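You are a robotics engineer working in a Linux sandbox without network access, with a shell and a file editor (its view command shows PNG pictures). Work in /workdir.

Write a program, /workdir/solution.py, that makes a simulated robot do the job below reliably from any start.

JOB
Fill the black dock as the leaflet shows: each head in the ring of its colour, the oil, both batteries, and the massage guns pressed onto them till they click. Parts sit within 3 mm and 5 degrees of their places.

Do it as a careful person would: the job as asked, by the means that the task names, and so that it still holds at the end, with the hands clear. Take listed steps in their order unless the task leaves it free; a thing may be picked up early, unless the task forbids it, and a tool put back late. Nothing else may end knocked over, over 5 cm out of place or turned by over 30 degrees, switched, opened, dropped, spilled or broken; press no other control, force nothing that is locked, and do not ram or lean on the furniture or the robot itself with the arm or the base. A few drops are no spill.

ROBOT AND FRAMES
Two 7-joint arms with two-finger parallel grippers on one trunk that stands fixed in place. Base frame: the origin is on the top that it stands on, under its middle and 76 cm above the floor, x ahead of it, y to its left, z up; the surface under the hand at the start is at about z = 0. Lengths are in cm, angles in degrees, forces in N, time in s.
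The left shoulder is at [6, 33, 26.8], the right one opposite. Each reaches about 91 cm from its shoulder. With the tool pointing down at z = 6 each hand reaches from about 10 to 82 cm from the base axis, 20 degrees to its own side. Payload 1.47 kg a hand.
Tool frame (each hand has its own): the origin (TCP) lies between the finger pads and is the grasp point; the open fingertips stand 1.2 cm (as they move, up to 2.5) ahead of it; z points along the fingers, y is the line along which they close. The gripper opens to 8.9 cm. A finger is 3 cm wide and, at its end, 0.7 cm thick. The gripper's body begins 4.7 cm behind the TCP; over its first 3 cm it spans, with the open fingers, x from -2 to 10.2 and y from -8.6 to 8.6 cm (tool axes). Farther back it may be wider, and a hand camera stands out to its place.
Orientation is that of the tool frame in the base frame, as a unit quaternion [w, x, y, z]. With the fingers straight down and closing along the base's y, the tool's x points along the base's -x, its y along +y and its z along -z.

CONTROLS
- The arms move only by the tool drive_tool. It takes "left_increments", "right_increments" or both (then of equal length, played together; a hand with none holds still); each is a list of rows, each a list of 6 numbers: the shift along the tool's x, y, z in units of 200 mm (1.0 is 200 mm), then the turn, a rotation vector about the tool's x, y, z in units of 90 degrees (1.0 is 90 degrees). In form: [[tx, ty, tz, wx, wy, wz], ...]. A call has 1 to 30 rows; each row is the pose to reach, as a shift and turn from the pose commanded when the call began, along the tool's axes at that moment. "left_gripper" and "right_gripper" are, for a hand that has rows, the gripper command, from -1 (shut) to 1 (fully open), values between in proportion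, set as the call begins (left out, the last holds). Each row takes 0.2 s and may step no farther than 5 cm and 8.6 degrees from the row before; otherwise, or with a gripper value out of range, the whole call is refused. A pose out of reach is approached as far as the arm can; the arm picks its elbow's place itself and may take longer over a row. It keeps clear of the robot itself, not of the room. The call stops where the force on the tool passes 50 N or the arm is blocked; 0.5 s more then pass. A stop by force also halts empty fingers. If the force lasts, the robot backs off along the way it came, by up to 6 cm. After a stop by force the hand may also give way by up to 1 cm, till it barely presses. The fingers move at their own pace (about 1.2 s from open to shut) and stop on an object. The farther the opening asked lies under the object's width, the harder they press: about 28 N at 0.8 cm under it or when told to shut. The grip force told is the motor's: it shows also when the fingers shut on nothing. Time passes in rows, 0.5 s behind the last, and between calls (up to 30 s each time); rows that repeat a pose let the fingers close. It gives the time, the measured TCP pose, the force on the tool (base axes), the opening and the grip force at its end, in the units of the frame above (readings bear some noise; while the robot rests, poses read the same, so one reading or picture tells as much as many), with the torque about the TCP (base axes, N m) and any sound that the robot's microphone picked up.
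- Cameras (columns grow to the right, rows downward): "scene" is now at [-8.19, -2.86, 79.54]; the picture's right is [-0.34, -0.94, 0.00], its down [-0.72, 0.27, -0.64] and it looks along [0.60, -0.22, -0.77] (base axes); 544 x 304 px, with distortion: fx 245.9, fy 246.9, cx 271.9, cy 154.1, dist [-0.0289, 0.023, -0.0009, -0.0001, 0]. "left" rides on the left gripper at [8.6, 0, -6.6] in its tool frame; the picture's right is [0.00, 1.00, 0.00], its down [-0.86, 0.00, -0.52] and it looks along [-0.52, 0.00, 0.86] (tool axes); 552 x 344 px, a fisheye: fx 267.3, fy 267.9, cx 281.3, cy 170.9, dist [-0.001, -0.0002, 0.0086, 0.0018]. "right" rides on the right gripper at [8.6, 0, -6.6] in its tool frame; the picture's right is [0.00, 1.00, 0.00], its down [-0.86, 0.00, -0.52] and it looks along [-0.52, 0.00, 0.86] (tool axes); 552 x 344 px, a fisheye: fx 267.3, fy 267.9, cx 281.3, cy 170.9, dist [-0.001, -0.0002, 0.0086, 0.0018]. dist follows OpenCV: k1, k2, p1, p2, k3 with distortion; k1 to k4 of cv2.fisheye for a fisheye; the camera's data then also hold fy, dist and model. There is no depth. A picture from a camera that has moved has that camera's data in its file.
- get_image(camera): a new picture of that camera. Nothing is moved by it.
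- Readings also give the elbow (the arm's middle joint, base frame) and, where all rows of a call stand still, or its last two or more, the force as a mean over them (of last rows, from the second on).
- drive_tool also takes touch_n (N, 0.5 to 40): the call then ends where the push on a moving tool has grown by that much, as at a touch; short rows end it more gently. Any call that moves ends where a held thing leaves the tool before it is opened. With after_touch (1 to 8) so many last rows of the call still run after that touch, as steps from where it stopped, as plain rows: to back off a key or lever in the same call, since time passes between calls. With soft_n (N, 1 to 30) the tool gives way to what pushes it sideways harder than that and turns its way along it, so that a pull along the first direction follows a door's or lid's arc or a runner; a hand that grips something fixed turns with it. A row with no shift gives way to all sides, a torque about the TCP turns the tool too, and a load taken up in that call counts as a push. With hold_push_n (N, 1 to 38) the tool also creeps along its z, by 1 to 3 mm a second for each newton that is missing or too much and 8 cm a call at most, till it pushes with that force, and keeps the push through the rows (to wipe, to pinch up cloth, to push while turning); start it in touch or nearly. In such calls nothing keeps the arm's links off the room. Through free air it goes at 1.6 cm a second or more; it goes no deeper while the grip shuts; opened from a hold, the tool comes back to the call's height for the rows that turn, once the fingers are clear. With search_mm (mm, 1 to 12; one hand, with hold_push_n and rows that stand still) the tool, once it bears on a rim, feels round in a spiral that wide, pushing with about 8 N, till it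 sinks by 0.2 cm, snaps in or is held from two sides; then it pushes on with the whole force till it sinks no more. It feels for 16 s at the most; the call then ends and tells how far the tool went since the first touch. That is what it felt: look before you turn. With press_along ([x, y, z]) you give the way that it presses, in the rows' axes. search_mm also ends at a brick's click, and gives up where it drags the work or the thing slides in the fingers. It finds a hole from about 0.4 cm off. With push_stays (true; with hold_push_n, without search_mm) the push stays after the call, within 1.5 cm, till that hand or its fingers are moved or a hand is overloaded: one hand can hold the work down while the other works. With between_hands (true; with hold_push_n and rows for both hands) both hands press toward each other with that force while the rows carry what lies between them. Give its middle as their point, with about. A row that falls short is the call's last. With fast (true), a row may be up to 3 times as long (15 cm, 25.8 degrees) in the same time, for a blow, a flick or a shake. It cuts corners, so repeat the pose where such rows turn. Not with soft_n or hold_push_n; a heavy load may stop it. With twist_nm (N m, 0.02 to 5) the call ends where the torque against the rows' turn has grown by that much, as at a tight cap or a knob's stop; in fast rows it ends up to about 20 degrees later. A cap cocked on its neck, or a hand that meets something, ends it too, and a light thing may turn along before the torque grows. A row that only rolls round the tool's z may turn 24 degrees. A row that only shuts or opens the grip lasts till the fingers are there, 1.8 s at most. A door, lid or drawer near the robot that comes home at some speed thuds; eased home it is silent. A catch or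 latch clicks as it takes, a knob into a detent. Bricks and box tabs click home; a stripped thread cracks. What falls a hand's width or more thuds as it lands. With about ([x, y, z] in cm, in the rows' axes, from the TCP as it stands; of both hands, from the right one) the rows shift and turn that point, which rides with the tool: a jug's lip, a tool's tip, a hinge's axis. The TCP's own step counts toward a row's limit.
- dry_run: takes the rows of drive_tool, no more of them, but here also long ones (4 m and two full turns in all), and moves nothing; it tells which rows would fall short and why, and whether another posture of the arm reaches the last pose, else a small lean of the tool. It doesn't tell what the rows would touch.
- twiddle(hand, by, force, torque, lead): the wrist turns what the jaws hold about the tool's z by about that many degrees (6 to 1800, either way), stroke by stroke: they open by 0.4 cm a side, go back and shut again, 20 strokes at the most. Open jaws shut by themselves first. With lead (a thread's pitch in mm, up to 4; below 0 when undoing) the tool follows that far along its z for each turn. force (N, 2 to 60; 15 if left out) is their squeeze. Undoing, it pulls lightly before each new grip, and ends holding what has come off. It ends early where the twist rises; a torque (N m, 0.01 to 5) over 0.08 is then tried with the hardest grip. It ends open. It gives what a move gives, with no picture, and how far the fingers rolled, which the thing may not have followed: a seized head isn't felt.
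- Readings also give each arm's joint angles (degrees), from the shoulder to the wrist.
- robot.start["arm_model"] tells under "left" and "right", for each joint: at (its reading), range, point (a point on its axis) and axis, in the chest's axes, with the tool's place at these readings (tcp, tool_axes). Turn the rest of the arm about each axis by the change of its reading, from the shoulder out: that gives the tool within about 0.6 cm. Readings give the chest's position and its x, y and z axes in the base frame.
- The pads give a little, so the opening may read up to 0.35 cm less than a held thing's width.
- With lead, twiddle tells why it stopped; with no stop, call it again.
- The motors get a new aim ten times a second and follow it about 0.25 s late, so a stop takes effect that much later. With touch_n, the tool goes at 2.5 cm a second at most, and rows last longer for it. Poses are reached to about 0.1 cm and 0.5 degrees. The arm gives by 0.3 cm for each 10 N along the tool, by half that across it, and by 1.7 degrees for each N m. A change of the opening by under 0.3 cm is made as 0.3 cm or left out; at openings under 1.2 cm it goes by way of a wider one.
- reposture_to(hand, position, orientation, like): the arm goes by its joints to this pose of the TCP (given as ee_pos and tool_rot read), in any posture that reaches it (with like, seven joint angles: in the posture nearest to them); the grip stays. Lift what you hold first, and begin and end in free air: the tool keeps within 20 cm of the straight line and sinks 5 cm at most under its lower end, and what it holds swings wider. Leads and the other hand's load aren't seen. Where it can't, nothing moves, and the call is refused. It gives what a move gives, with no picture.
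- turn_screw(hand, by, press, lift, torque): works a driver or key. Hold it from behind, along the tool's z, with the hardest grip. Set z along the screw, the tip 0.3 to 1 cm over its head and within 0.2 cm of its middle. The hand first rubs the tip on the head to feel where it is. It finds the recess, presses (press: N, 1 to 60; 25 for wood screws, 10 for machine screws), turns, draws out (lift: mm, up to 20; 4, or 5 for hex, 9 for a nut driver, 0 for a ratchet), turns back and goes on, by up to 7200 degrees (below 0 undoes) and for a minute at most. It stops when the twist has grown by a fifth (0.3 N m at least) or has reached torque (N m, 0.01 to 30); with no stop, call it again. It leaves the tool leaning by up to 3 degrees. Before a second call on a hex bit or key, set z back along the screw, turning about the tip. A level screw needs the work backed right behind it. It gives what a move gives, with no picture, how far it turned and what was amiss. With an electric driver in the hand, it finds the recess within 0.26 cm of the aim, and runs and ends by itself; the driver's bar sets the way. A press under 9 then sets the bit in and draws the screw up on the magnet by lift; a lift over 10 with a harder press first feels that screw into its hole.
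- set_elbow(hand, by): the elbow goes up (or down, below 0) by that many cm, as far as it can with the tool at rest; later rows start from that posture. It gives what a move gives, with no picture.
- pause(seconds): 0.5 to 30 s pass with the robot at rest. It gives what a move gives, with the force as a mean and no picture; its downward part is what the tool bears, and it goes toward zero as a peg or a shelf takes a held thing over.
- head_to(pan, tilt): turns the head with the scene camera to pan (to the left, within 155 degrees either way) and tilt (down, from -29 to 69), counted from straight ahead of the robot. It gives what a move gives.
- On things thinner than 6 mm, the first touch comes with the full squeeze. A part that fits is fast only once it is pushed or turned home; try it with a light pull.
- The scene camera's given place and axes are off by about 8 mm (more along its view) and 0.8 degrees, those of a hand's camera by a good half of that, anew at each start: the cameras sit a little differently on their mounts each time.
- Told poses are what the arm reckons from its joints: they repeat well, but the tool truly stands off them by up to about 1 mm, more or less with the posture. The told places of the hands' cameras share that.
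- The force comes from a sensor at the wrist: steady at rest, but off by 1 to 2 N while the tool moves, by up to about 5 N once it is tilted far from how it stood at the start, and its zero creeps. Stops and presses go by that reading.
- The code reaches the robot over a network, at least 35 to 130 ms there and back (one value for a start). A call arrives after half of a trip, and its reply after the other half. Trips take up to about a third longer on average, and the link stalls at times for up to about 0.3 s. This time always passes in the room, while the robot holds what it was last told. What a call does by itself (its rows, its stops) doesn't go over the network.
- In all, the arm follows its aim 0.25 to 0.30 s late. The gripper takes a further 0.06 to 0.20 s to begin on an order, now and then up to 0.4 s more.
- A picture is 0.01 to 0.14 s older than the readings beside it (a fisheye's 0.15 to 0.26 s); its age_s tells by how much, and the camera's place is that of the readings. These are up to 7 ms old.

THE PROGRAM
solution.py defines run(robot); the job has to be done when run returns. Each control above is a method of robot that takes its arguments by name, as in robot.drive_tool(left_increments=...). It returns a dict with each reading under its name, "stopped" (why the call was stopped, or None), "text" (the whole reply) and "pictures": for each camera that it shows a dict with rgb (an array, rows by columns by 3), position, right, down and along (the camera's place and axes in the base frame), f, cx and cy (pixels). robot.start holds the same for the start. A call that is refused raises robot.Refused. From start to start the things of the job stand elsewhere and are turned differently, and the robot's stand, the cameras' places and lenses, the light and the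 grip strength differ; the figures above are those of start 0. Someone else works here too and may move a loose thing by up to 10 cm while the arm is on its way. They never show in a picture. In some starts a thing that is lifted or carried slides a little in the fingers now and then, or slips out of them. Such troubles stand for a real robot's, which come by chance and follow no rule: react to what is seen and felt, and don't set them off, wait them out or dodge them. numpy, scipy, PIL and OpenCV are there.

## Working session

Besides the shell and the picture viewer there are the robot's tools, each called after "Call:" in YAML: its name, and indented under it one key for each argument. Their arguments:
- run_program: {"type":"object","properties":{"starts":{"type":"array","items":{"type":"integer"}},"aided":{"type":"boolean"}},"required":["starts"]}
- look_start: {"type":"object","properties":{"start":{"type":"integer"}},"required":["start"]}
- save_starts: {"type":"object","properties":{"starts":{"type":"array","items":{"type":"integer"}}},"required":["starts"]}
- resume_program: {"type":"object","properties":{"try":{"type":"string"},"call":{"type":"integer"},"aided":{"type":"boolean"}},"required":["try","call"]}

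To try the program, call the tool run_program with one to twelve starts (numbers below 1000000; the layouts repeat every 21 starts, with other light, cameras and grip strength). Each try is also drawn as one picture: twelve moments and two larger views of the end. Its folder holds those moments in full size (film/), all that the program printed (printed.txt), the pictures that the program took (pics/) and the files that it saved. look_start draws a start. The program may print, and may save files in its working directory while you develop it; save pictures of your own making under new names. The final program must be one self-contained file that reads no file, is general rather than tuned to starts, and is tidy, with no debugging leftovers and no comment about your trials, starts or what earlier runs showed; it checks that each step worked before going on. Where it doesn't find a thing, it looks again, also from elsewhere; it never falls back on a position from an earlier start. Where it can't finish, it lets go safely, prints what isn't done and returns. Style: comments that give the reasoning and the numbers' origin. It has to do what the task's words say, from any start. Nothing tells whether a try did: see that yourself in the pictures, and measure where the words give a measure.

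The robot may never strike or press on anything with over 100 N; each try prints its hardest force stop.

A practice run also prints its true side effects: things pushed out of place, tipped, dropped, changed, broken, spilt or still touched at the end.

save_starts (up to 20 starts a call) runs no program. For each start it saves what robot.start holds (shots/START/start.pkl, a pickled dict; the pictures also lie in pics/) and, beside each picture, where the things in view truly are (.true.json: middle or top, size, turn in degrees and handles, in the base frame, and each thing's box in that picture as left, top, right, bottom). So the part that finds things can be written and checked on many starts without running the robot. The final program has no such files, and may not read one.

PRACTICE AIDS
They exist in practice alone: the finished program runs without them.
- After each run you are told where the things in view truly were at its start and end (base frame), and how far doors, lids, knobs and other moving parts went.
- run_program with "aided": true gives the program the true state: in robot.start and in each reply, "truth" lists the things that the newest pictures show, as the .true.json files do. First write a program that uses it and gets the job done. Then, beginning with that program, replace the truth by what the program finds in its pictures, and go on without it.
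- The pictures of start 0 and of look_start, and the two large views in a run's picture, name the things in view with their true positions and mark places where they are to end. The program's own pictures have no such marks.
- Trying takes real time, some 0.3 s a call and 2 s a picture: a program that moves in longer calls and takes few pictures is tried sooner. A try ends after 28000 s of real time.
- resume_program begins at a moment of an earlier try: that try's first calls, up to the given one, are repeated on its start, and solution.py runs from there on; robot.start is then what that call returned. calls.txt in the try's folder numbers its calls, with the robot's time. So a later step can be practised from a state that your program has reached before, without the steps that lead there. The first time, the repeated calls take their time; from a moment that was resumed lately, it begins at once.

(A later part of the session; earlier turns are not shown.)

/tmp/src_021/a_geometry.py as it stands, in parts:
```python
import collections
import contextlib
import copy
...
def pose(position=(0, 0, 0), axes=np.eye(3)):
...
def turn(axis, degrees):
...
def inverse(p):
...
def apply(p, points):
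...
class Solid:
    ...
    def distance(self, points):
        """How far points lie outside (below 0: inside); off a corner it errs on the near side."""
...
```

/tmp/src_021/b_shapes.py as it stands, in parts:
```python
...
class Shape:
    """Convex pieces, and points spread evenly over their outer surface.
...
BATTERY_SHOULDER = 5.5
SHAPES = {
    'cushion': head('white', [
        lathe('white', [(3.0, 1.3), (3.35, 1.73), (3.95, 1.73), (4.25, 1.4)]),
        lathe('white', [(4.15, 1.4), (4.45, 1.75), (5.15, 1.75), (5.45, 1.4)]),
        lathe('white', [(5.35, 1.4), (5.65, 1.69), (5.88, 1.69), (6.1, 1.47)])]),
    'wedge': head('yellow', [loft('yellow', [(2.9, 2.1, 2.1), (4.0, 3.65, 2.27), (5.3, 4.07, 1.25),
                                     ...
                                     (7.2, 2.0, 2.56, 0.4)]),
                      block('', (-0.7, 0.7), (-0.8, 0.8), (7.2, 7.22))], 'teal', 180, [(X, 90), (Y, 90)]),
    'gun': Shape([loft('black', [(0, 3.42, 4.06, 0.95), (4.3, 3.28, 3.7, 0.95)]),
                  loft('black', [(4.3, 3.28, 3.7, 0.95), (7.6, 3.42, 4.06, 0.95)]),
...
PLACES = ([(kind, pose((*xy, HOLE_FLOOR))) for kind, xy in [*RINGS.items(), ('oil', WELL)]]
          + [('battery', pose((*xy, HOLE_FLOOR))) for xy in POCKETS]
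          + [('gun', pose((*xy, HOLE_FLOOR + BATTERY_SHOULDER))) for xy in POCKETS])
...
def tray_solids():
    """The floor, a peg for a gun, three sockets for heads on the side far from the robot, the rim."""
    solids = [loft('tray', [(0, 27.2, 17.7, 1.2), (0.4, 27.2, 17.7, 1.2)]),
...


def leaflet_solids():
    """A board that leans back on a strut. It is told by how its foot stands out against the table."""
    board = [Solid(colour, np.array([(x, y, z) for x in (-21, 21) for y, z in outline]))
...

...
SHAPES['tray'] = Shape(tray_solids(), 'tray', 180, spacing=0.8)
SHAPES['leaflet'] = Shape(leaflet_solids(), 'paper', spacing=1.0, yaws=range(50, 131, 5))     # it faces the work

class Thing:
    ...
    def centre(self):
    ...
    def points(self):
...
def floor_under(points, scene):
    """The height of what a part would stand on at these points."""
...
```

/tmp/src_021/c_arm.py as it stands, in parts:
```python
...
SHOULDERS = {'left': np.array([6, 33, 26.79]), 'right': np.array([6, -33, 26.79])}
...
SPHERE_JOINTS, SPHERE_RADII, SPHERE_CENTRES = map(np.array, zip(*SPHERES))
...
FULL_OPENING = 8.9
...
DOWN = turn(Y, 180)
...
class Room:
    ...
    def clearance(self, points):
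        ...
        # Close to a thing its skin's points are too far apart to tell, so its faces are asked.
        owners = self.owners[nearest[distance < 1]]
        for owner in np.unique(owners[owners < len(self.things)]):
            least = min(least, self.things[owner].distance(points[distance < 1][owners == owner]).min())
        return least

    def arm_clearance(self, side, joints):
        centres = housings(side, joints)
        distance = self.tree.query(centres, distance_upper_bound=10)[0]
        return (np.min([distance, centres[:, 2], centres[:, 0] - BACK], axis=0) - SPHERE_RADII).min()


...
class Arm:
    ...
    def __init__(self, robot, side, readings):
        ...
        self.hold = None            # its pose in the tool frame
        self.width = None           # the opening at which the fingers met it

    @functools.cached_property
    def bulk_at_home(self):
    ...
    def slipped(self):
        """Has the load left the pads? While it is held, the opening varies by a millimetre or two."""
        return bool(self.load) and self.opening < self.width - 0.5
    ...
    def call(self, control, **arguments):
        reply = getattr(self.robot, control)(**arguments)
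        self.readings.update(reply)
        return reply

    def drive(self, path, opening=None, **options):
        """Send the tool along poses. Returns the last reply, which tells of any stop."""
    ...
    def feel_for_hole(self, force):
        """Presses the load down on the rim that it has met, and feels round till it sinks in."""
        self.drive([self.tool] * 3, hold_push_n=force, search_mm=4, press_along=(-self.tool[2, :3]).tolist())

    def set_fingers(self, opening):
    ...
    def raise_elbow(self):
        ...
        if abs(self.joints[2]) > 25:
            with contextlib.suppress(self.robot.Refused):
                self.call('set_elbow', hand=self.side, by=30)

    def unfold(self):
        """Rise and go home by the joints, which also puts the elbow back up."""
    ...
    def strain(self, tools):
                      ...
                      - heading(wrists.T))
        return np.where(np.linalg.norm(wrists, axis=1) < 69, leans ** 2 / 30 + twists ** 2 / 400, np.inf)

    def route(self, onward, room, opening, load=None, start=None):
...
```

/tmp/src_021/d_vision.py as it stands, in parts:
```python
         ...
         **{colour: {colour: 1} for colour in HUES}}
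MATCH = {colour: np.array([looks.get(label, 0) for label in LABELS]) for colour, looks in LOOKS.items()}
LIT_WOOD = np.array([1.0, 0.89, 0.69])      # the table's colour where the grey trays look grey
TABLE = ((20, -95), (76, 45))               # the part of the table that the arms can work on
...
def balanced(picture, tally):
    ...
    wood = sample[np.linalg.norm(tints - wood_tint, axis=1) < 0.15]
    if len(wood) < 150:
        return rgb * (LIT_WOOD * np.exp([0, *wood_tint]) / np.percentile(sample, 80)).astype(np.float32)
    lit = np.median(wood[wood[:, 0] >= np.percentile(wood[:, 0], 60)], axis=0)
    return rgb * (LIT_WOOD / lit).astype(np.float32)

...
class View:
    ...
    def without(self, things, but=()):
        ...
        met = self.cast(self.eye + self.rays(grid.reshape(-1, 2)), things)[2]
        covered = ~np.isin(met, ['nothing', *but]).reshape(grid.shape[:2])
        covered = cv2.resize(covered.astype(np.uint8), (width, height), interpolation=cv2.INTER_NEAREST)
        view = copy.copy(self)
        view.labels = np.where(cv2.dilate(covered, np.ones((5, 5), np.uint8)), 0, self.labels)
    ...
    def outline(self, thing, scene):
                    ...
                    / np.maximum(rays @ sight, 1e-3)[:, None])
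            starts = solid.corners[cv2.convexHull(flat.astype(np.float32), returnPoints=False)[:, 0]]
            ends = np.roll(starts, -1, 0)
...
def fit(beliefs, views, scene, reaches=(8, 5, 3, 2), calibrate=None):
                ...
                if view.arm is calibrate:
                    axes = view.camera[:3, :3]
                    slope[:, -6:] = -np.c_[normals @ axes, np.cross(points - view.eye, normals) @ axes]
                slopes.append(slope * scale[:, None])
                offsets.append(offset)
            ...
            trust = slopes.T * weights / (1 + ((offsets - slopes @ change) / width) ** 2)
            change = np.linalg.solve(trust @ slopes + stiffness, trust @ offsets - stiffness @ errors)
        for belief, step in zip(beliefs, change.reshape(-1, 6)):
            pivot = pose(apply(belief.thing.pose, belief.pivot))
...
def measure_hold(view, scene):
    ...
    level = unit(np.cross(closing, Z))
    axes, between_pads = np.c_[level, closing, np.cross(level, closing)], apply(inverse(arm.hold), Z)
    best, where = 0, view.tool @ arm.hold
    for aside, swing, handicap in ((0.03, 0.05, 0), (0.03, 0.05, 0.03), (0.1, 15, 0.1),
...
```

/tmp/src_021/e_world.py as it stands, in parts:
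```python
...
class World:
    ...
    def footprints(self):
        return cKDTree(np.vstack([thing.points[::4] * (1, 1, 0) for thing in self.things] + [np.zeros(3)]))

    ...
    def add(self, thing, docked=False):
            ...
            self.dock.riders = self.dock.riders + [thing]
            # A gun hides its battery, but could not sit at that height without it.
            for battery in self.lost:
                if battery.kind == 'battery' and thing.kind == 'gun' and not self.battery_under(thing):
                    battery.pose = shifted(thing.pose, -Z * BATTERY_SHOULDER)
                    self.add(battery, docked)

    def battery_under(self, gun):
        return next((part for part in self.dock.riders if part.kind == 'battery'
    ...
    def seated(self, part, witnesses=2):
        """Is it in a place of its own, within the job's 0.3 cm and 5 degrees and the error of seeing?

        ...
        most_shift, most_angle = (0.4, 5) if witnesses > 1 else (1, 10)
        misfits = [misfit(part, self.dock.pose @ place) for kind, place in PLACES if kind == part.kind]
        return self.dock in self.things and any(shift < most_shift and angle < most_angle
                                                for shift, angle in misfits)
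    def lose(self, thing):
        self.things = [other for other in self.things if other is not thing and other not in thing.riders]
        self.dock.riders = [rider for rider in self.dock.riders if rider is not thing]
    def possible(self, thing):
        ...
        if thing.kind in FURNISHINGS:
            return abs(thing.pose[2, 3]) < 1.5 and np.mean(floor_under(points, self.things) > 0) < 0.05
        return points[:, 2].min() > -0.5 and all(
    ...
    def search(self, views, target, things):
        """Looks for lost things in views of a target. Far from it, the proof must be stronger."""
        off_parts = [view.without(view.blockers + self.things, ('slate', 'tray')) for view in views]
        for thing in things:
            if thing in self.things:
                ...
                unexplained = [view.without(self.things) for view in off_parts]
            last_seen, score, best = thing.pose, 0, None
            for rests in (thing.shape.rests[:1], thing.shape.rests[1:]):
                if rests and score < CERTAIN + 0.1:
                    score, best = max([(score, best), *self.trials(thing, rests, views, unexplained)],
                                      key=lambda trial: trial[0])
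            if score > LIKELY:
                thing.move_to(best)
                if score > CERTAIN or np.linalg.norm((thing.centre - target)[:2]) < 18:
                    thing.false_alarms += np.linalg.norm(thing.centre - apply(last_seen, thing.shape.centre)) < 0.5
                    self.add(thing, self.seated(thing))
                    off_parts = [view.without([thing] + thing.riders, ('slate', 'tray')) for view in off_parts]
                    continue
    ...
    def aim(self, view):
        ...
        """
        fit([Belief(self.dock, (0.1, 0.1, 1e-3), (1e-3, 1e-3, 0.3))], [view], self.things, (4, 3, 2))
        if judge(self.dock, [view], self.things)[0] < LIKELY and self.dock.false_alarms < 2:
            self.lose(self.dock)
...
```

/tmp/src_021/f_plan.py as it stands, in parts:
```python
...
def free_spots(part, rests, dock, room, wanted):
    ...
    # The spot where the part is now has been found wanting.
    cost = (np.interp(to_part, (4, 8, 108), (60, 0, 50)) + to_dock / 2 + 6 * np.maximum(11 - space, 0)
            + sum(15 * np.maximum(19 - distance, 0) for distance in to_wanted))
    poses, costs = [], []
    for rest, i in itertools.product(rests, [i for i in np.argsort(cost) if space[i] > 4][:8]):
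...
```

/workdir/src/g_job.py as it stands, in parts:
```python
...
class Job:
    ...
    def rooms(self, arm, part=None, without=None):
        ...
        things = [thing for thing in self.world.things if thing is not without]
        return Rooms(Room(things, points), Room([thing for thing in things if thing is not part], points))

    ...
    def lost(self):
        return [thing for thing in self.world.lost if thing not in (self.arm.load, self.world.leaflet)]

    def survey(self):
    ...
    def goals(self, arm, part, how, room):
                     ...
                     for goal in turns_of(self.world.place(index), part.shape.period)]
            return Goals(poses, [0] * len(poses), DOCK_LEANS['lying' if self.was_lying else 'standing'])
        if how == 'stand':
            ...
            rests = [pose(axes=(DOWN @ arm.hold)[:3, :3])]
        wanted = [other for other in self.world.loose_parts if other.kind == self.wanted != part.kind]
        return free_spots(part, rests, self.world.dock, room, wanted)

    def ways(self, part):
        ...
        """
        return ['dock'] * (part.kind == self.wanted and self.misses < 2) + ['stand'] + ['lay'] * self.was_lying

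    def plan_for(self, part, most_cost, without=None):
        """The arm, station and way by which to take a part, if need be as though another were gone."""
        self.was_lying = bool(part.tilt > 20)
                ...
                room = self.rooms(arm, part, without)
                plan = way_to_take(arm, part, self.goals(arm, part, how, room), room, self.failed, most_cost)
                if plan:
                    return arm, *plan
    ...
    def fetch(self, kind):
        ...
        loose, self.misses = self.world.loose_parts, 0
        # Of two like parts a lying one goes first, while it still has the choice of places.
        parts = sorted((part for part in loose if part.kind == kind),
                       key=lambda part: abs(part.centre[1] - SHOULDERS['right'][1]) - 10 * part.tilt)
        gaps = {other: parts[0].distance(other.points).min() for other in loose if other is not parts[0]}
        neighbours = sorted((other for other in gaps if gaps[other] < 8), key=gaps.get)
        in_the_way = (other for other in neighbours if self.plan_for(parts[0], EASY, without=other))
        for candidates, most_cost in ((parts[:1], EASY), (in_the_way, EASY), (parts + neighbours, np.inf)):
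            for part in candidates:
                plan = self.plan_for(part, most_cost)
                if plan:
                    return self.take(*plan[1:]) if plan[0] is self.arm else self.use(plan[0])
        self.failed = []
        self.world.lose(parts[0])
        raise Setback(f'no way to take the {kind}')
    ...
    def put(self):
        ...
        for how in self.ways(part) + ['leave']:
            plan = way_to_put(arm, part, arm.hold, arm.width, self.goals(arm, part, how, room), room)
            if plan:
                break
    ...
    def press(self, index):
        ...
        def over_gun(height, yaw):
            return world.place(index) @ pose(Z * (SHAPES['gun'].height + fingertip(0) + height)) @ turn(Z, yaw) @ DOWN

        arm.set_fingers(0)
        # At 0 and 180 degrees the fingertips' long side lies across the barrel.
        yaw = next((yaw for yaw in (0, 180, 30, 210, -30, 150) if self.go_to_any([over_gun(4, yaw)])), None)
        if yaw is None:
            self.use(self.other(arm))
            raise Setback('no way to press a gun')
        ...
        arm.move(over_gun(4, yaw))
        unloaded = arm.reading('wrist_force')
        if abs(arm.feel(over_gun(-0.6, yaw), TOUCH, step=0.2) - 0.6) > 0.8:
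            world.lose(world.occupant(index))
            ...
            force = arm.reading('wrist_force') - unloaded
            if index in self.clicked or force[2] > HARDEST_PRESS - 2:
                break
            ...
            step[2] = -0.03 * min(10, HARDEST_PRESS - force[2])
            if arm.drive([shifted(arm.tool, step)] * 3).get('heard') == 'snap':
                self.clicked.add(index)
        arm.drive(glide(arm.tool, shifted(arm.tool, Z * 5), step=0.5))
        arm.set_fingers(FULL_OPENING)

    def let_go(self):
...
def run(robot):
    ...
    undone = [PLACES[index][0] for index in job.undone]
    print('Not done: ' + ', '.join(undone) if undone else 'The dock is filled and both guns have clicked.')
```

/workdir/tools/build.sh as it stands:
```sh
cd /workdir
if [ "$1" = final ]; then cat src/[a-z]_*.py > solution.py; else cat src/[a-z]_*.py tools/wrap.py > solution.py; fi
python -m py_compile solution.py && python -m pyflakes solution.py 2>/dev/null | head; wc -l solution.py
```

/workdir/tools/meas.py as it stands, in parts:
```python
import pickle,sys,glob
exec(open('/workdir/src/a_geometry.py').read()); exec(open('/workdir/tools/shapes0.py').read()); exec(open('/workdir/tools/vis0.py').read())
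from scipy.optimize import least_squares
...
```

```bash
cd /workdir; cat > /tmp/e1.py <<'EOF'
exec(open('/workdir/tools/ed.py').read())
Ed('a_geometry.py').rep('import collections\nimport contextlib','''"""Fills the massage guns' dock: six heads, the oil, two batteries and two guns.

Every thing is modelled by its shape and colours and found by fitting that model to pictures from
the hand cameras. A part is taken with a grip that also lets it into its place, measured again in
the fingers and lowered till it bears. A gun is then pressed till its click is heard. What is
believed is checked by a picture before and after each step, and sought anew where it is wrong.
"""
import collections
import contextlib''')
e=Ed('b_shapes.py')
e.rep("""(7.2, 7.22))], 'teal', 180, [(X, 90), (Y, 90)]),""","""(7.2, 7.22))],
                     'teal', 180, [(X, 90), (Y, 90)]),""")
e.rep('"""The floor, a peg for a gun, three sockets for heads on the side far from the robot, the rim."""','"""The floor, a peg for a gun, three sockets for heads on the far side, and the rim."""')
e.rep('"""A board that leans back on a strut. It is told by how its foot stands out against the table."""','"""A board that leans back on a strut, told by how its foot stands out against the table."""')
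e.rep("""SHAPES['leaflet'] = Shape(leaflet_solids(), 'paper', spacing=1.0, yaws=range(50, 131, 5))     # it faces the work""",
"""# The leaflet stands on the robot's side of the table and faces the work.
SHAPES['leaflet'] = Shape(leaflet_solids(), 'paper', spacing=1.0, yaws=range(50, 131, 5))""")
e=Ed('c_arm.py')
e.rep("""        owners = self.owners[nearest[distance < 1]]
        for owner in np.unique(owners[owners < len(self.things)]):
            least = min(least, self.things[owner].distance(points[distance < 1][owners == owner]).min())
""","""        close, owners = points[distance < 1], self.owners[nearest[distance < 1]]
        for owner in np.unique(owners[owners < len(self.things)]):
            least = min(least, self.things[owner].distance(close[owners == owner]).min())
""")
e.rep("""        distance = self.tree.query(centres, distance_upper_bound=10)[0]
        return (np.min([distance, centres[:, 2], centres[:, 0] - BACK], axis=0) - SPHERE_RADII).min()
""","""        to_things = self.tree.query(centres, distance_upper_bound=10)[0]
        return (np.array([to_things, centres[:, 2], centres[:, 0] - BACK]) - SPHERE_RADII).min()
""")
e.rep('"""Has the load left the pads? While it is held, the opening varies by a millimetre or two."""','"""Has the load left the pads? While it is held, the opening varies by 0.2 cm at most."""')
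e.rep("""        self.drive([self.tool] * 3, hold_push_n=force, search_mm=4, press_along=(-self.tool[2, :3]).tolist())""",
"""        self.drive([self.tool] * 3, hold_push_n=force, search_mm=4,
                   press_along=(-self.tool[2, :3]).tolist())""")
e.rep("""        with contextlib.suppress(self.robot.Refused):
            self.drive(glide(self.tool, shifted(self.tool, Z * max(position[2] - self.tool[2, 3], 0))),
                       None if self.load else FULL_OPENING)
""","""        risen = shifted(self.tool, Z * max(position[2] - self.tool[2, 3], 0))
        with contextlib.suppress(self.robot.Refused):
            self.drive(glide(self.tool, risen), None if self.load else FULL_OPENING)
""")
e.rep("""        return np.where(np.linalg.norm(wrists, axis=1) < 69, leans ** 2 / 30 + twists ** 2 / 400, np.inf)""",
"""        return np.where(np.linalg.norm(wrists, axis=1) < 69,
                        leans ** 2 / 30 + twists ** 2 / 400, np.inf)""")
e.rep("""        self.width = None           # the opening at which the fingers met it
""","""        self.width = None           # the opening at which the fingers met it
        self.clicks = 0             # how many have been heard while this arm was at work
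""")
e.rep("""        self.readings.update(reply)
        return reply
""","""        self.readings.update(reply)
        self.clicks += 'snap' in str(reply.get('heard'))
        return reply
""")
e=Ed('d_vision.py')
e.rep("""MATCH = {colour: np.array([looks.get(label, 0) for label in LABELS]) for colour, looks in LOOKS.items()}""",
"""MATCH = {colour: np.array([looks.get(label, 0) for label in LABELS])
         for colour, looks in LOOKS.items()}""")
e.rep("""    if len(wood) < 150:
        return rgb * (LIT_WOOD * np.exp([0, *wood_tint]) / np.percentile(sample, 80)).astype(np.float32)
    lit = np.median(wood[wood[:, 0] >= np.percentile(wood[:, 0], 60)], axis=0)
""","""    if len(wood) < 150:     # hardly any table shows, so the exposure goes by the lighter pixels
        lit = np.percentile(sample, 80) / np.exp([0, *wood_tint])
    else:
        lit = np.median(wood[wood[:, 0] >= np.percentile(wood[:, 0], 60)], axis=0)
""")
e.rep("""        covered = ~np.isin(met, ['nothing', *but]).reshape(grid.shape[:2])
        covered = cv2.resize(covered.astype(np.uint8), (width, height), interpolation=cv2.INTER_NEAREST)
""","""        covered = np.uint8(~np.isin(met, ['nothing', *but])).reshape(grid.shape[:2])
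        covered = cv2.resize(covered, (width, height), interpolation=cv2.INTER_NEAREST)
""")
e.rep("""            starts = solid.corners[cv2.convexHull(flat.astype(np.float32), returnPoints=False)[:, 0]]""",
"""            starts = solid.corners[cv2.convexHull(np.float32(flat), returnPoints=False)[:, 0]]""")
e.rep("""                    axes = view.camera[:3, :3]
                    slope[:, -6:] = -np.c_[normals @ axes, np.cross(points - view.eye, normals) @ axes]
""","""                    axes, levers = view.camera[:3, :3], np.cross(points - view.eye, normals)
                    slope[:, -6:] = -np.c_[normals @ axes, levers @ axes]
""")
e.rep("""            change = np.linalg.solve(trust @ slopes + stiffness, trust @ offsets - stiffness @ errors)""",
"""            change = np.linalg.solve(trust @ slopes + stiffness,
                                     trust @ offsets - stiffness @ errors)""")
e.rep("""    axes, between_pads = np.c_[level, closing, np.cross(level, closing)], apply(inverse(arm.hold), Z)
""","""    axes = np.c_[level, closing, np.cross(level, closing)]
    between_pads = apply(inverse(arm.hold), Z)
""")
e=Ed('e_world.py')
e.rep("""        return cKDTree(np.vstack([thing.points[::4] * (1, 1, 0) for thing in self.things] + [np.zeros(3)]))""",
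"""        points = np.vstack([thing.points[::4] for thing in self.things] + [np.zeros(3)])
        return cKDTree(points * (1, 1, 0))""")
e.rep("""            # A gun hides its battery, but could not sit at that height without it.
            for battery in self.lost:
                if battery.kind == 'battery' and thing.kind == 'gun' and not self.battery_under(thing):
                    battery.pose = shifted(thing.pose, -Z * BATTERY_SHOULDER)
                    self.add(battery, docked)
""","""        # A gun hides its battery, but could not sit at that height without it.
        if docked and thing.kind == 'gun':
            for battery in self.lost:
                if battery.kind == 'battery' and not self.battery_under(thing):
                    battery.pose = shifted(thing.pose, -Z * BATTERY_SHOULDER)
                    self.add(battery, docked)
""")
e.rep('''"""Is it in a place of its own, within the job's 0.3 cm and 5 degrees and the error of seeing?''','''"""Is it in a place of its own, within the job's 0.3 cm and 5 degrees, as far as shows?''')
e.rep("""        misfits = [misfit(part, self.dock.pose @ place) for kind, place in PLACES if kind == part.kind]""",
"""        misfits = [misfit(part, self.dock.pose @ place)
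                   for kind, place in PLACES if kind == part.kind]""")
e.rep("""        self.things = [other for other in self.things if other is not thing and other not in thing.riders]""",
"""        self.things = [other for other in self.things if other not in [thing] + thing.riders]""")
e.rep("""            return abs(thing.pose[2, 3]) < 1.5 and np.mean(floor_under(points, self.things) > 0) < 0.05""",
"""            overlap = np.mean(floor_under(points, self.things) > 0)
            return abs(thing.pose[2, 3]) < 1.5 and overlap < 0.05""")
e.rep("""        off_parts = [view.without(view.blockers + self.things, ('slate', 'tray')) for view in views]
""","""        floors = ('slate', 'tray')      # these stay in the picture, as parts may lie on them
        off_parts = [view.without(view.blockers + self.things, floors) for view in views]
""")
e.rep("""            last_seen, score, best = thing.pose, 0, None
""","""            last_seen, last_centre, score, best = thing.pose, thing.centre, 0, None
""")
e.rep("""                    score, best = max([(score, best), *self.trials(thing, rests, views, unexplained)],
                                      key=lambda trial: trial[0])
""","""                    trials = self.trials(thing, rests, views, unexplained)
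                    score, best = max([(score, best), *trials], key=lambda trial: trial[0])
""")
e.rep("""np.linalg.norm(thing.centre - apply(last_seen, thing.shape.centre)) < 0.5""","""np.linalg.norm(thing.centre - last_centre) < 0.5""")
e.rep("""view.without([thing] + thing.riders, ('slate', 'tray')) for view in off_parts]""","""view.without([thing] + thing.riders, floors) for view in off_parts]""")
e.rep("""        fit([Belief(self.dock, (0.1, 0.1, 1e-3), (1e-3, 1e-3, 0.3))], [view], self.things, (4, 3, 2))
""","""        belief = Belief(self.dock, (0.1, 0.1, 1e-3), (1e-3, 1e-3, 0.3))
        fit([belief], [view], self.things, (4, 3, 2))
""")
Ed('f_plan.py').rep("""    cost = (np.interp(to_part, (4, 8, 108), (60, 0, 50)) + to_dock / 2 + 6 * np.maximum(11 - space, 0)
            + sum(""","""    cost = (np.interp(to_part, (4, 8, 108), (60, 0, 50)) + to_dock / 2
            + 6 * np.maximum(11 - space, 0)
            + sum(""")
e=Ed('g_job.py')
e.rep("""        return Rooms(Room(things, points), Room([thing for thing in things if thing is not part], points))""",
"""        others = [thing for thing in things if thing is not part]
        return Rooms(Room(things, points), Room(others, points))""")
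e.rep("""        return [thing for thing in self.world.lost if thing not in (self.arm.load, self.world.leaflet)]""",
"""        return [thing for thing in self.world.lost
                if thing not in (self.arm.load, self.world.leaflet)]""")
e.rep("""            return Goals(poses, [0] * len(poses), DOCK_LEANS['lying' if self.was_lying else 'standing'])""",
"""            most_lean = DOCK_LEANS['lying' if self.was_lying else 'standing']
            return Goals(poses, [0] * len(poses), most_lean)""")
e.rep("""        wanted = [other for other in self.world.loose_parts if other.kind == self.wanted != part.kind]""",
"""        wanted = [other for other in self.world.loose_parts
                  if other.kind == self.wanted != part.kind]""")
e.rep("""        return ['dock'] * (part.kind == self.wanted and self.misses < 2) + ['stand'] + ['lay'] * self.was_lying""",
"""        may_dock = part.kind == self.wanted and self.misses < 2
        return ['dock'] * may_dock + ['stand'] + ['lay'] * self.was_lying""")
e.rep('''"""The arm, station and way by which to take a part, if need be as though another were gone."""''','''"""The arm, station and way by which to take a part; without: were that thing gone."""''')
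e.rep("""                plan = way_to_take(arm, part, self.goals(arm, part, how, room), room, self.failed, most_cost)
""","""                goals = self.goals(arm, part, how, room)
                plan = way_to_take(arm, part, goals, room, self.failed, most_cost)
""")
e.between("""        # Of two like parts a lying one goes first""","""            for part in candidates:""",
"""        # Of two like parts a lying one goes first, while it still has the choice of places.
        parts = [part for part in loose if part.kind == kind]
        parts.sort(key=lambda part: abs(part.centre[1] - SHOULDERS['right'][1]) - 10 * part.tilt)
        first = parts[0]
        gaps = {other: first.distance(other.points).min() for other in loose if other is not first}
        neighbours = sorted((other for other in gaps if gaps[other] < 8), key=gaps.get)
        in_the_way = (other for other in neighbours if self.plan_for(first, EASY, without=other))
        for candidates, most_cost in (([first], EASY), (in_the_way, EASY),
                                      (parts + neighbours, np.inf)):
""")
e.rep("self.world.lose(parts[0])","self.world.lose(first)")
e.rep("""            plan = way_to_put(arm, part, arm.hold, arm.width, self.goals(arm, part, how, room), room)
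""","""            goals = self.goals(arm, part, how, room)
            plan = way_to_put(arm, part, arm.hold, arm.width, goals, room)
""")
e.rep("""            return world.place(index) @ pose(Z * (SHAPES['gun'].height + fingertip(0) + height)) @ turn(Z, yaw) @ DOWN
""","""            top = world.place(index) @ pose(Z * SHAPES['gun'].height)
            return top @ pose(Z * (fingertip(0) + height)) @ turn(Z, yaw) @ DOWN
""")
e.rep("""        yaw = next((yaw for yaw in (0, 180, 30, 210, -30, 150) if self.go_to_any([over_gun(4, yaw)])), None)
        if yaw is None:
""","""        for yaw in (0, 180, 30, 210, -30, 150):
            if self.go_to_any([over_gun(4, yaw)]):
                break
        else:
""")
e.rep("""        unloaded = arm.reading('wrist_force')
""","""        unloaded, clicks = arm.reading('wrist_force'), arm.clicks
""")
e.rep("if index in self.clicked or force[2] > HARDEST_PRESS - 2:","if arm.clicks > clicks or force[2] > HARDEST_PRESS - 2:")
e.rep("""            if arm.drive([shifted(arm.tool, step)] * 3).get('heard') == 'snap':
                self.clicked.add(index)
        arm.drive(glide(arm.tool, shifted(arm.tool, Z * 5), step=0.5))
""","""            arm.drive([shifted(arm.tool, step)] * 3)
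        arm.drive(glide(arm.tool, shifted(arm.tool, Z * 5), step=0.5))
        if arm.clicks > clicks:
            self.clicked.add(index)
""")
e.rep("""    print('Not done: ' + ', '.join(undone) if undone else 'The dock is filled and both guns have clicked.')""",
"""    if undone:
        print('Not done: ' + ', '.join(undone))
    else:
        print('The dock is filled and both guns have clicked.')""")
EOF
python /tmp/e1.py; awk 'length>100{print FILENAME":"FNR": "length": "$0}' src/*.py; sh tools/build.sh; cat tools/sim.py
```

```text
2049 solution.py
exec(open('/workdir/tools/dev.py').read())
import json
def truth(s):
    seen={}
    for c in ['scene','right','left']:
        for t in json.load(open(f'/workdir/shots/{s}/pics/000_{c}.true.json'))['things']:
            k=kind_of(t['name'])
            if k: seen[k,tuple(t['centre'])]=t
    T=[]
    for (k,_),t in seen.items():
        sh=SHAPES[k]
        if t.get('tilt'):
            if s in(2,14,16): p=[u.pose for u in loadn('016_start%d'%s,16).things if u.kind=='gun' and u.tilt>20][0]
            else: p=pose(t['centre'])@turn(Z,t['yaw'])@turn(Y,t['tilt'])@turn(Z,180)@pose(-sh.centre)
        else: p=pose(t['centre'])@turn(Z,t['yaw'])@pose(-sh.centre*[1,1,0]-[0,0,t['size'][2]/2])
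        if k=='tray': p[2,3]=0
        if k=='leaflet': p=p@pose((0,-1.7,0))
        T.append(Thing(k,p))
    if s==16: T=loadn('016_start16',12).things
    if not any(t.kind=='leaflet' for t in T): T.append(Thing('leaflet',pose((26,-10,0))@turn(Z,90)))
    return T
CLUT=pickle.load(open('/workdir/runs/016_start14/p_016.pkl','rb'))['cluttered']
def ik(side,q,goal):
    lo,hi=JOINT_LOW.copy(),JOINT_HIGH.copy(); JOINT_LOW[:]=-999; JOINT_HIGH[:]=999
    r=follow(side,q,goal); JOINT_LOW[:]=lo; JOINT_HIGH[:]=hi; return r
class Robot:
    class Refused(Exception): pass
    def __init__(s):
        s.q={}; s.t={}; s.w={}; s.n=0
        for side in SHOULDERS: s.reposture_to(side); s.w[side]=8.9
        s.start=s.r()
    def r(s):
        d=dict(stopped=None,time=0); s.n+=1
        for k in s.q:
            x,y,z,w=Rotation.from_matrix(s.t[k][:3,:3]).as_quat()
            d.update({k+'_tool_rot':[w,x,y,z],k+'_ee_pos':s.t[k][:3,3],k+'_joint angles':s.q[k],k+'_width':s.w.get(k,0),k+'_wrist_force':[0,0,0]})
        return d
    def reposture_to(s,hand,**k):
        q=np.array(Arm.HOMES[hand][1],float); s.t[hand]=hand_pose(Arm.HOMES[hand][0],180); s.q[hand]=ik(hand,q,glide(link_poses(hand,q)[-1]@STRETCHED_TOOL,s.t[hand]))[-1]; return s.r()
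    def pause(s,**k): return s.r()
    def set_elbow(s,hand,by):
        el=lambda q:apply(link_poses(hand,q)[3],JOINT_POINTS[3])[2]
        for _ in range(30):
            best=s.q[hand]
            for d in(-3,3):
                q=ik(hand,s.q[hand]+np.eye(7)[2]*d,[s.t[hand]])
                if q and el(q[0])>el(best)+.03: best=q[0]
            if best is s.q[hand]: break
            s.q[hand]=best
        return s.r()
    def drive_tool(s,**k):
        side='left' if 'left_increments' in k else 'right'; rows=np.array(k[side+'_increments'])*([20]*3+[np.pi/2]*3)
        path=list(s.t[side]@nudge(rows))
        for a,b in zip([s.t[side]]+path,path):
            if gap(a,b)[0]>5 or gap(a,b)[1]>8.6: raise s.Refused('row too long %s'%(gap(a,b),))
        if 'touch_n' in k and s.lowering and any(p[2,3]<s.lowering-.1 for p in path):
            for p in path:
                q=ik(side,s.q[side],[p])
                if q and p[2,3]>s.lowering-.1: s.q[side],s.t[side]=q[0],p
            return dict(s.r(),stopped='touch')
        for p in path:
            q=ik(side,s.q[side],[p])
            if q: s.q[side],s.t[side]=q[0],p
        if side+'_gripper' in k: s.w[side]=max((k[side+'_gripper']+1)/2*8.9,s.between)
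        return s.r()
    between=lowering=0
def desc(t): return '(%.0f,%.0f) y%.0f l%.0f%s'%(*t[:2,3],yaw_and_lean(t)[0],lean_of(t),'^' if t[2,0]>.1 else 'v' if t[2,0]<-.1 else '')
def depth(st): return fingertip(st.width)-apply(st.hold,Z*[h for h,_,w in CONTACTS[st.part.kind] if w==st.width][0])[2]
class SimJob(Job):
    def __init__(s,T):
        s.robot=Robot(); Job.__init__(s,s.robot); w=s.world; w.everything=list(T); w.things=list(T); w.cluttered=CLUT; s.trace=[]
        w.dock=[t for t in T if t.kind=='dock'][0]; w.leaflet=[t for t in T if t.kind=='leaflet'][0]; s.right.calibrated=s.left.calibrated=True; w.check=w.aim=lambda *a:True
    def look(s):
        if s.arm.load: s.arm.load.pose=s.arm.tool@s.arm.hold
    def glance(s,t): s.look(); return True
    def survey(s):
        for t in s.lost: s.world.add(t)
    def inspect(s): s.inspected=True
    def press(s,i): s.clicked.add(i)
    def take(s,st,path):
        s.robot.between=st.width; s.trace.append('%s d%.1f %s %s c%.1f'%(st.part.kind,depth(st),s.arm.side[0],desc(st.tool),st.clearance(s.rooms(s.arm,st.part).others))); Job.take(s,st,path)
    def lower(s,st,docking):
        s.trace[-1]+=' -> %s%s c%.1f q%s'%('DOCK' if docking else 'stand' if st.where[2,2]>.9 else 'lay',desc(st.tool),st.clearance(s.rooms(s.arm).others),s.arm.joints[[2,4,5]].round()); s.robot.lowering=st.tool[2,3]; Job.lower(s,st,docking); s.robot.between=s.robot.lowering=0
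    def go(s,until=None,most=3):
        bad=0
        while s.task is not None and (until is None or s.task==until) and bad<most:
            try: s.step(); s.upset_before=False
            except s.upsets as u: s.trace.append('!! %s'%u); bad+=1; s.recover(); s.upset_before=True
if __name__=='__main__':
  for s in map(int,sys.argv[1:]):
    j=SimJob(truth(s)); t0=time.time(); j.go()
    print('%d %.0fs undone %s'%(s,time.time()-t0,j.undone),' '.join(t[:3]+t.split()[1][1:] for t in j.trace if t[0]!='!'),*[t for t in j.trace if t[0]=='!' or 'DOCK' not in t or ' l (' in t or 'c0.' in t[:t.index('->')][-6:-2]+'' and float(t[:t.index('->')].split('c')[-1])<.6 or any(' l%d'%k in t for k in range(20,100))],sep='\n    ',flush=True)
def from_saved(run,n):
    D=pickle.load(open(glob.glob('/workdir/runs/%s*'%run)[0]+'/p_%03d.pkl'%n,'rb')); T=[Thing(k,p) for k,p,_ in D['things']]
    j=SimJob(T); j.world.dock.riders=[t for t,(k,p,r) in zip(T,D['things']) if r]; j.world.cluttered=D['cluttered']
    s=D['side']; j.robot.q[s],j.robot.t[s],j.robot.w[s]=D['joints'],D['tool'],D['opening']; j.arm=getattr(j,s); j.arm.call('pause')
    if D['load']: j.arm.load,j.arm.hold,j.arm.width=Thing(D['load'],D['tool']@D['hold']),D['hold'],D['opening']
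    return j
```

```bash
cd /workdir; cat > tools/wrong.py <<'EOF'


# dev only: make the belief about a thing wrong just before the arm sets off
def spoil(job,t,d,rng,yaw=30):
    w=job.world; others=[o for o in w.things if o is not t and o not in t.riders]; old=t.pose
    for _ in range(300):
        a=rng.uniform(0,2*np.pi); c=pose(apply(old,t.shape.centre))
        p=pose((d*np.cos(a),d*np.sin(a),0))@c@turn(Z,rng.uniform(-yaw,yaw))@inverse(c)@old
        if t.kind!='dock' and d>1.6:
            p[2,3]+=floor_under(p[None,:3,3],others)[0]-floor_under(old[None,:3,3],others)[0]
        pts=apply(p,t.shape.skin[0])
        if not on_table(pts).all() or pts[:,0].max()>72: continue
        if all(o.distance(pts[pts[:,2]>(0.6 if d>1.6 else 2.1)]).min()>(0.1 if o.kind=='tray' else 1.5) for o in others):
            t.move_to(p); log('SPOIL',t.kind,'by',(p[:3,3]-old[:3,3]).round(1),'turn %.0f'%gap(p,old)[1]); return
    log('SPOIL failed',t.kind,d)
def plan_spoils(job):
    if not hasattr(job,'spoils'):
        job.rng=rng=np.random.default_rng(int(abs(job.world.dock.centre[0])*1000))
        kinds=list(rng.permutation(['cushion','wedge','fork','bullet','flat','ball','oil','battery','gun'])[:4])
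        job.spoils=dict(zip(kinds,[0.7,rng.uniform(1.2,3),rng.uniform(3,6),rng.uniform(6,10)]))
        job.dock_spoil=(int(rng.choice([0,0,1,3])),rng.choice([0.7,1.5,3,6,9]))
_fetch2=Job.fetch
def fetch2(self,kind):
    plan_spoils(self)
    if kind in self.spoils:
        parts=[p for p in self.world.loose_parts if p.kind==kind]; parts.sort(key=lambda part: abs(part.centre[1]+33)-10*part.tilt)
        d=self.spoils.pop(kind); spoil(self,parts[0],d,self.rng,min(30,8*d))
    return _fetch2(self,kind)
Job.fetch=fetch2
_put2=Job.put
def put2(self):
    plan_spoils(self)
    if self.dock_spoil and self.task==self.dock_spoil[0]:
        d=self.dock_spoil[1]; self.dock_spoil=None; spoil(self,self.world.dock,d,self.rng,min(15,3*d))
    return _put2(self)
Job.put=put2
EOF
sed -i 's#else cat src/\[a-z\]_\*.py tools/wrap.py > solution.py; fi#elif [ "$1" = wrong ]; then cat src/[a-z]_*.py tools/wrap.py tools/wrong.py > solution.py; else cat src/[a-z]_*.py tools/wrap.py > solution.py; fi#' tools/build.sh; sh tools/build.sh; OMP_NUM_THREADS=1 python tools/sim.py 0 2 2>&1 | cut -c1-200; sh tools/build.sh wrong
```

```text
2049 solution.py
0 37s undone []
    cus1.9 wed2.6 gun1.9 for1.9 bul1.2 fla1.2 bal1.9 oil2.6 bat1.2 bat1.2 gun2.6 gun2.6
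    gun d1.9 r (53,3) y-86 l15v c0.8 -> stand(42,-8) y-150 l15v c1.6 q[19. -3. 66.]
2 30s undone []
    cus1.9 wed2.6 for1.9 bul1.2 fla1.2 bal1.9 oil2.6 bat1.2 bat1.2 gun1.2 gun0.8 gun2.6
    flat d1.2 r (64,16) y-148 l30^ c1.2 -> DOCK(66,-21) y161 l30^ c0.6 q[-16. -34.  17.]
    ball d1.9 r (65,0) y-178 l0 c0.5 -> DOCK(66,-28) y-169 l0 c0.9 q[ 1. -1. 54.]
    gun d1.2 r (54,2) y-176 l14^ c0.3 -> lay(45,-42) y-120 l15^ c0.9 q[-11.  28.  34.]
    gun d0.8 r (46,-42) y60 l45^ c1.4 -> DOCK(54,-11) y-94 l45v c0.6 q[ 34. -49. 104.]
2085 solution.py
```

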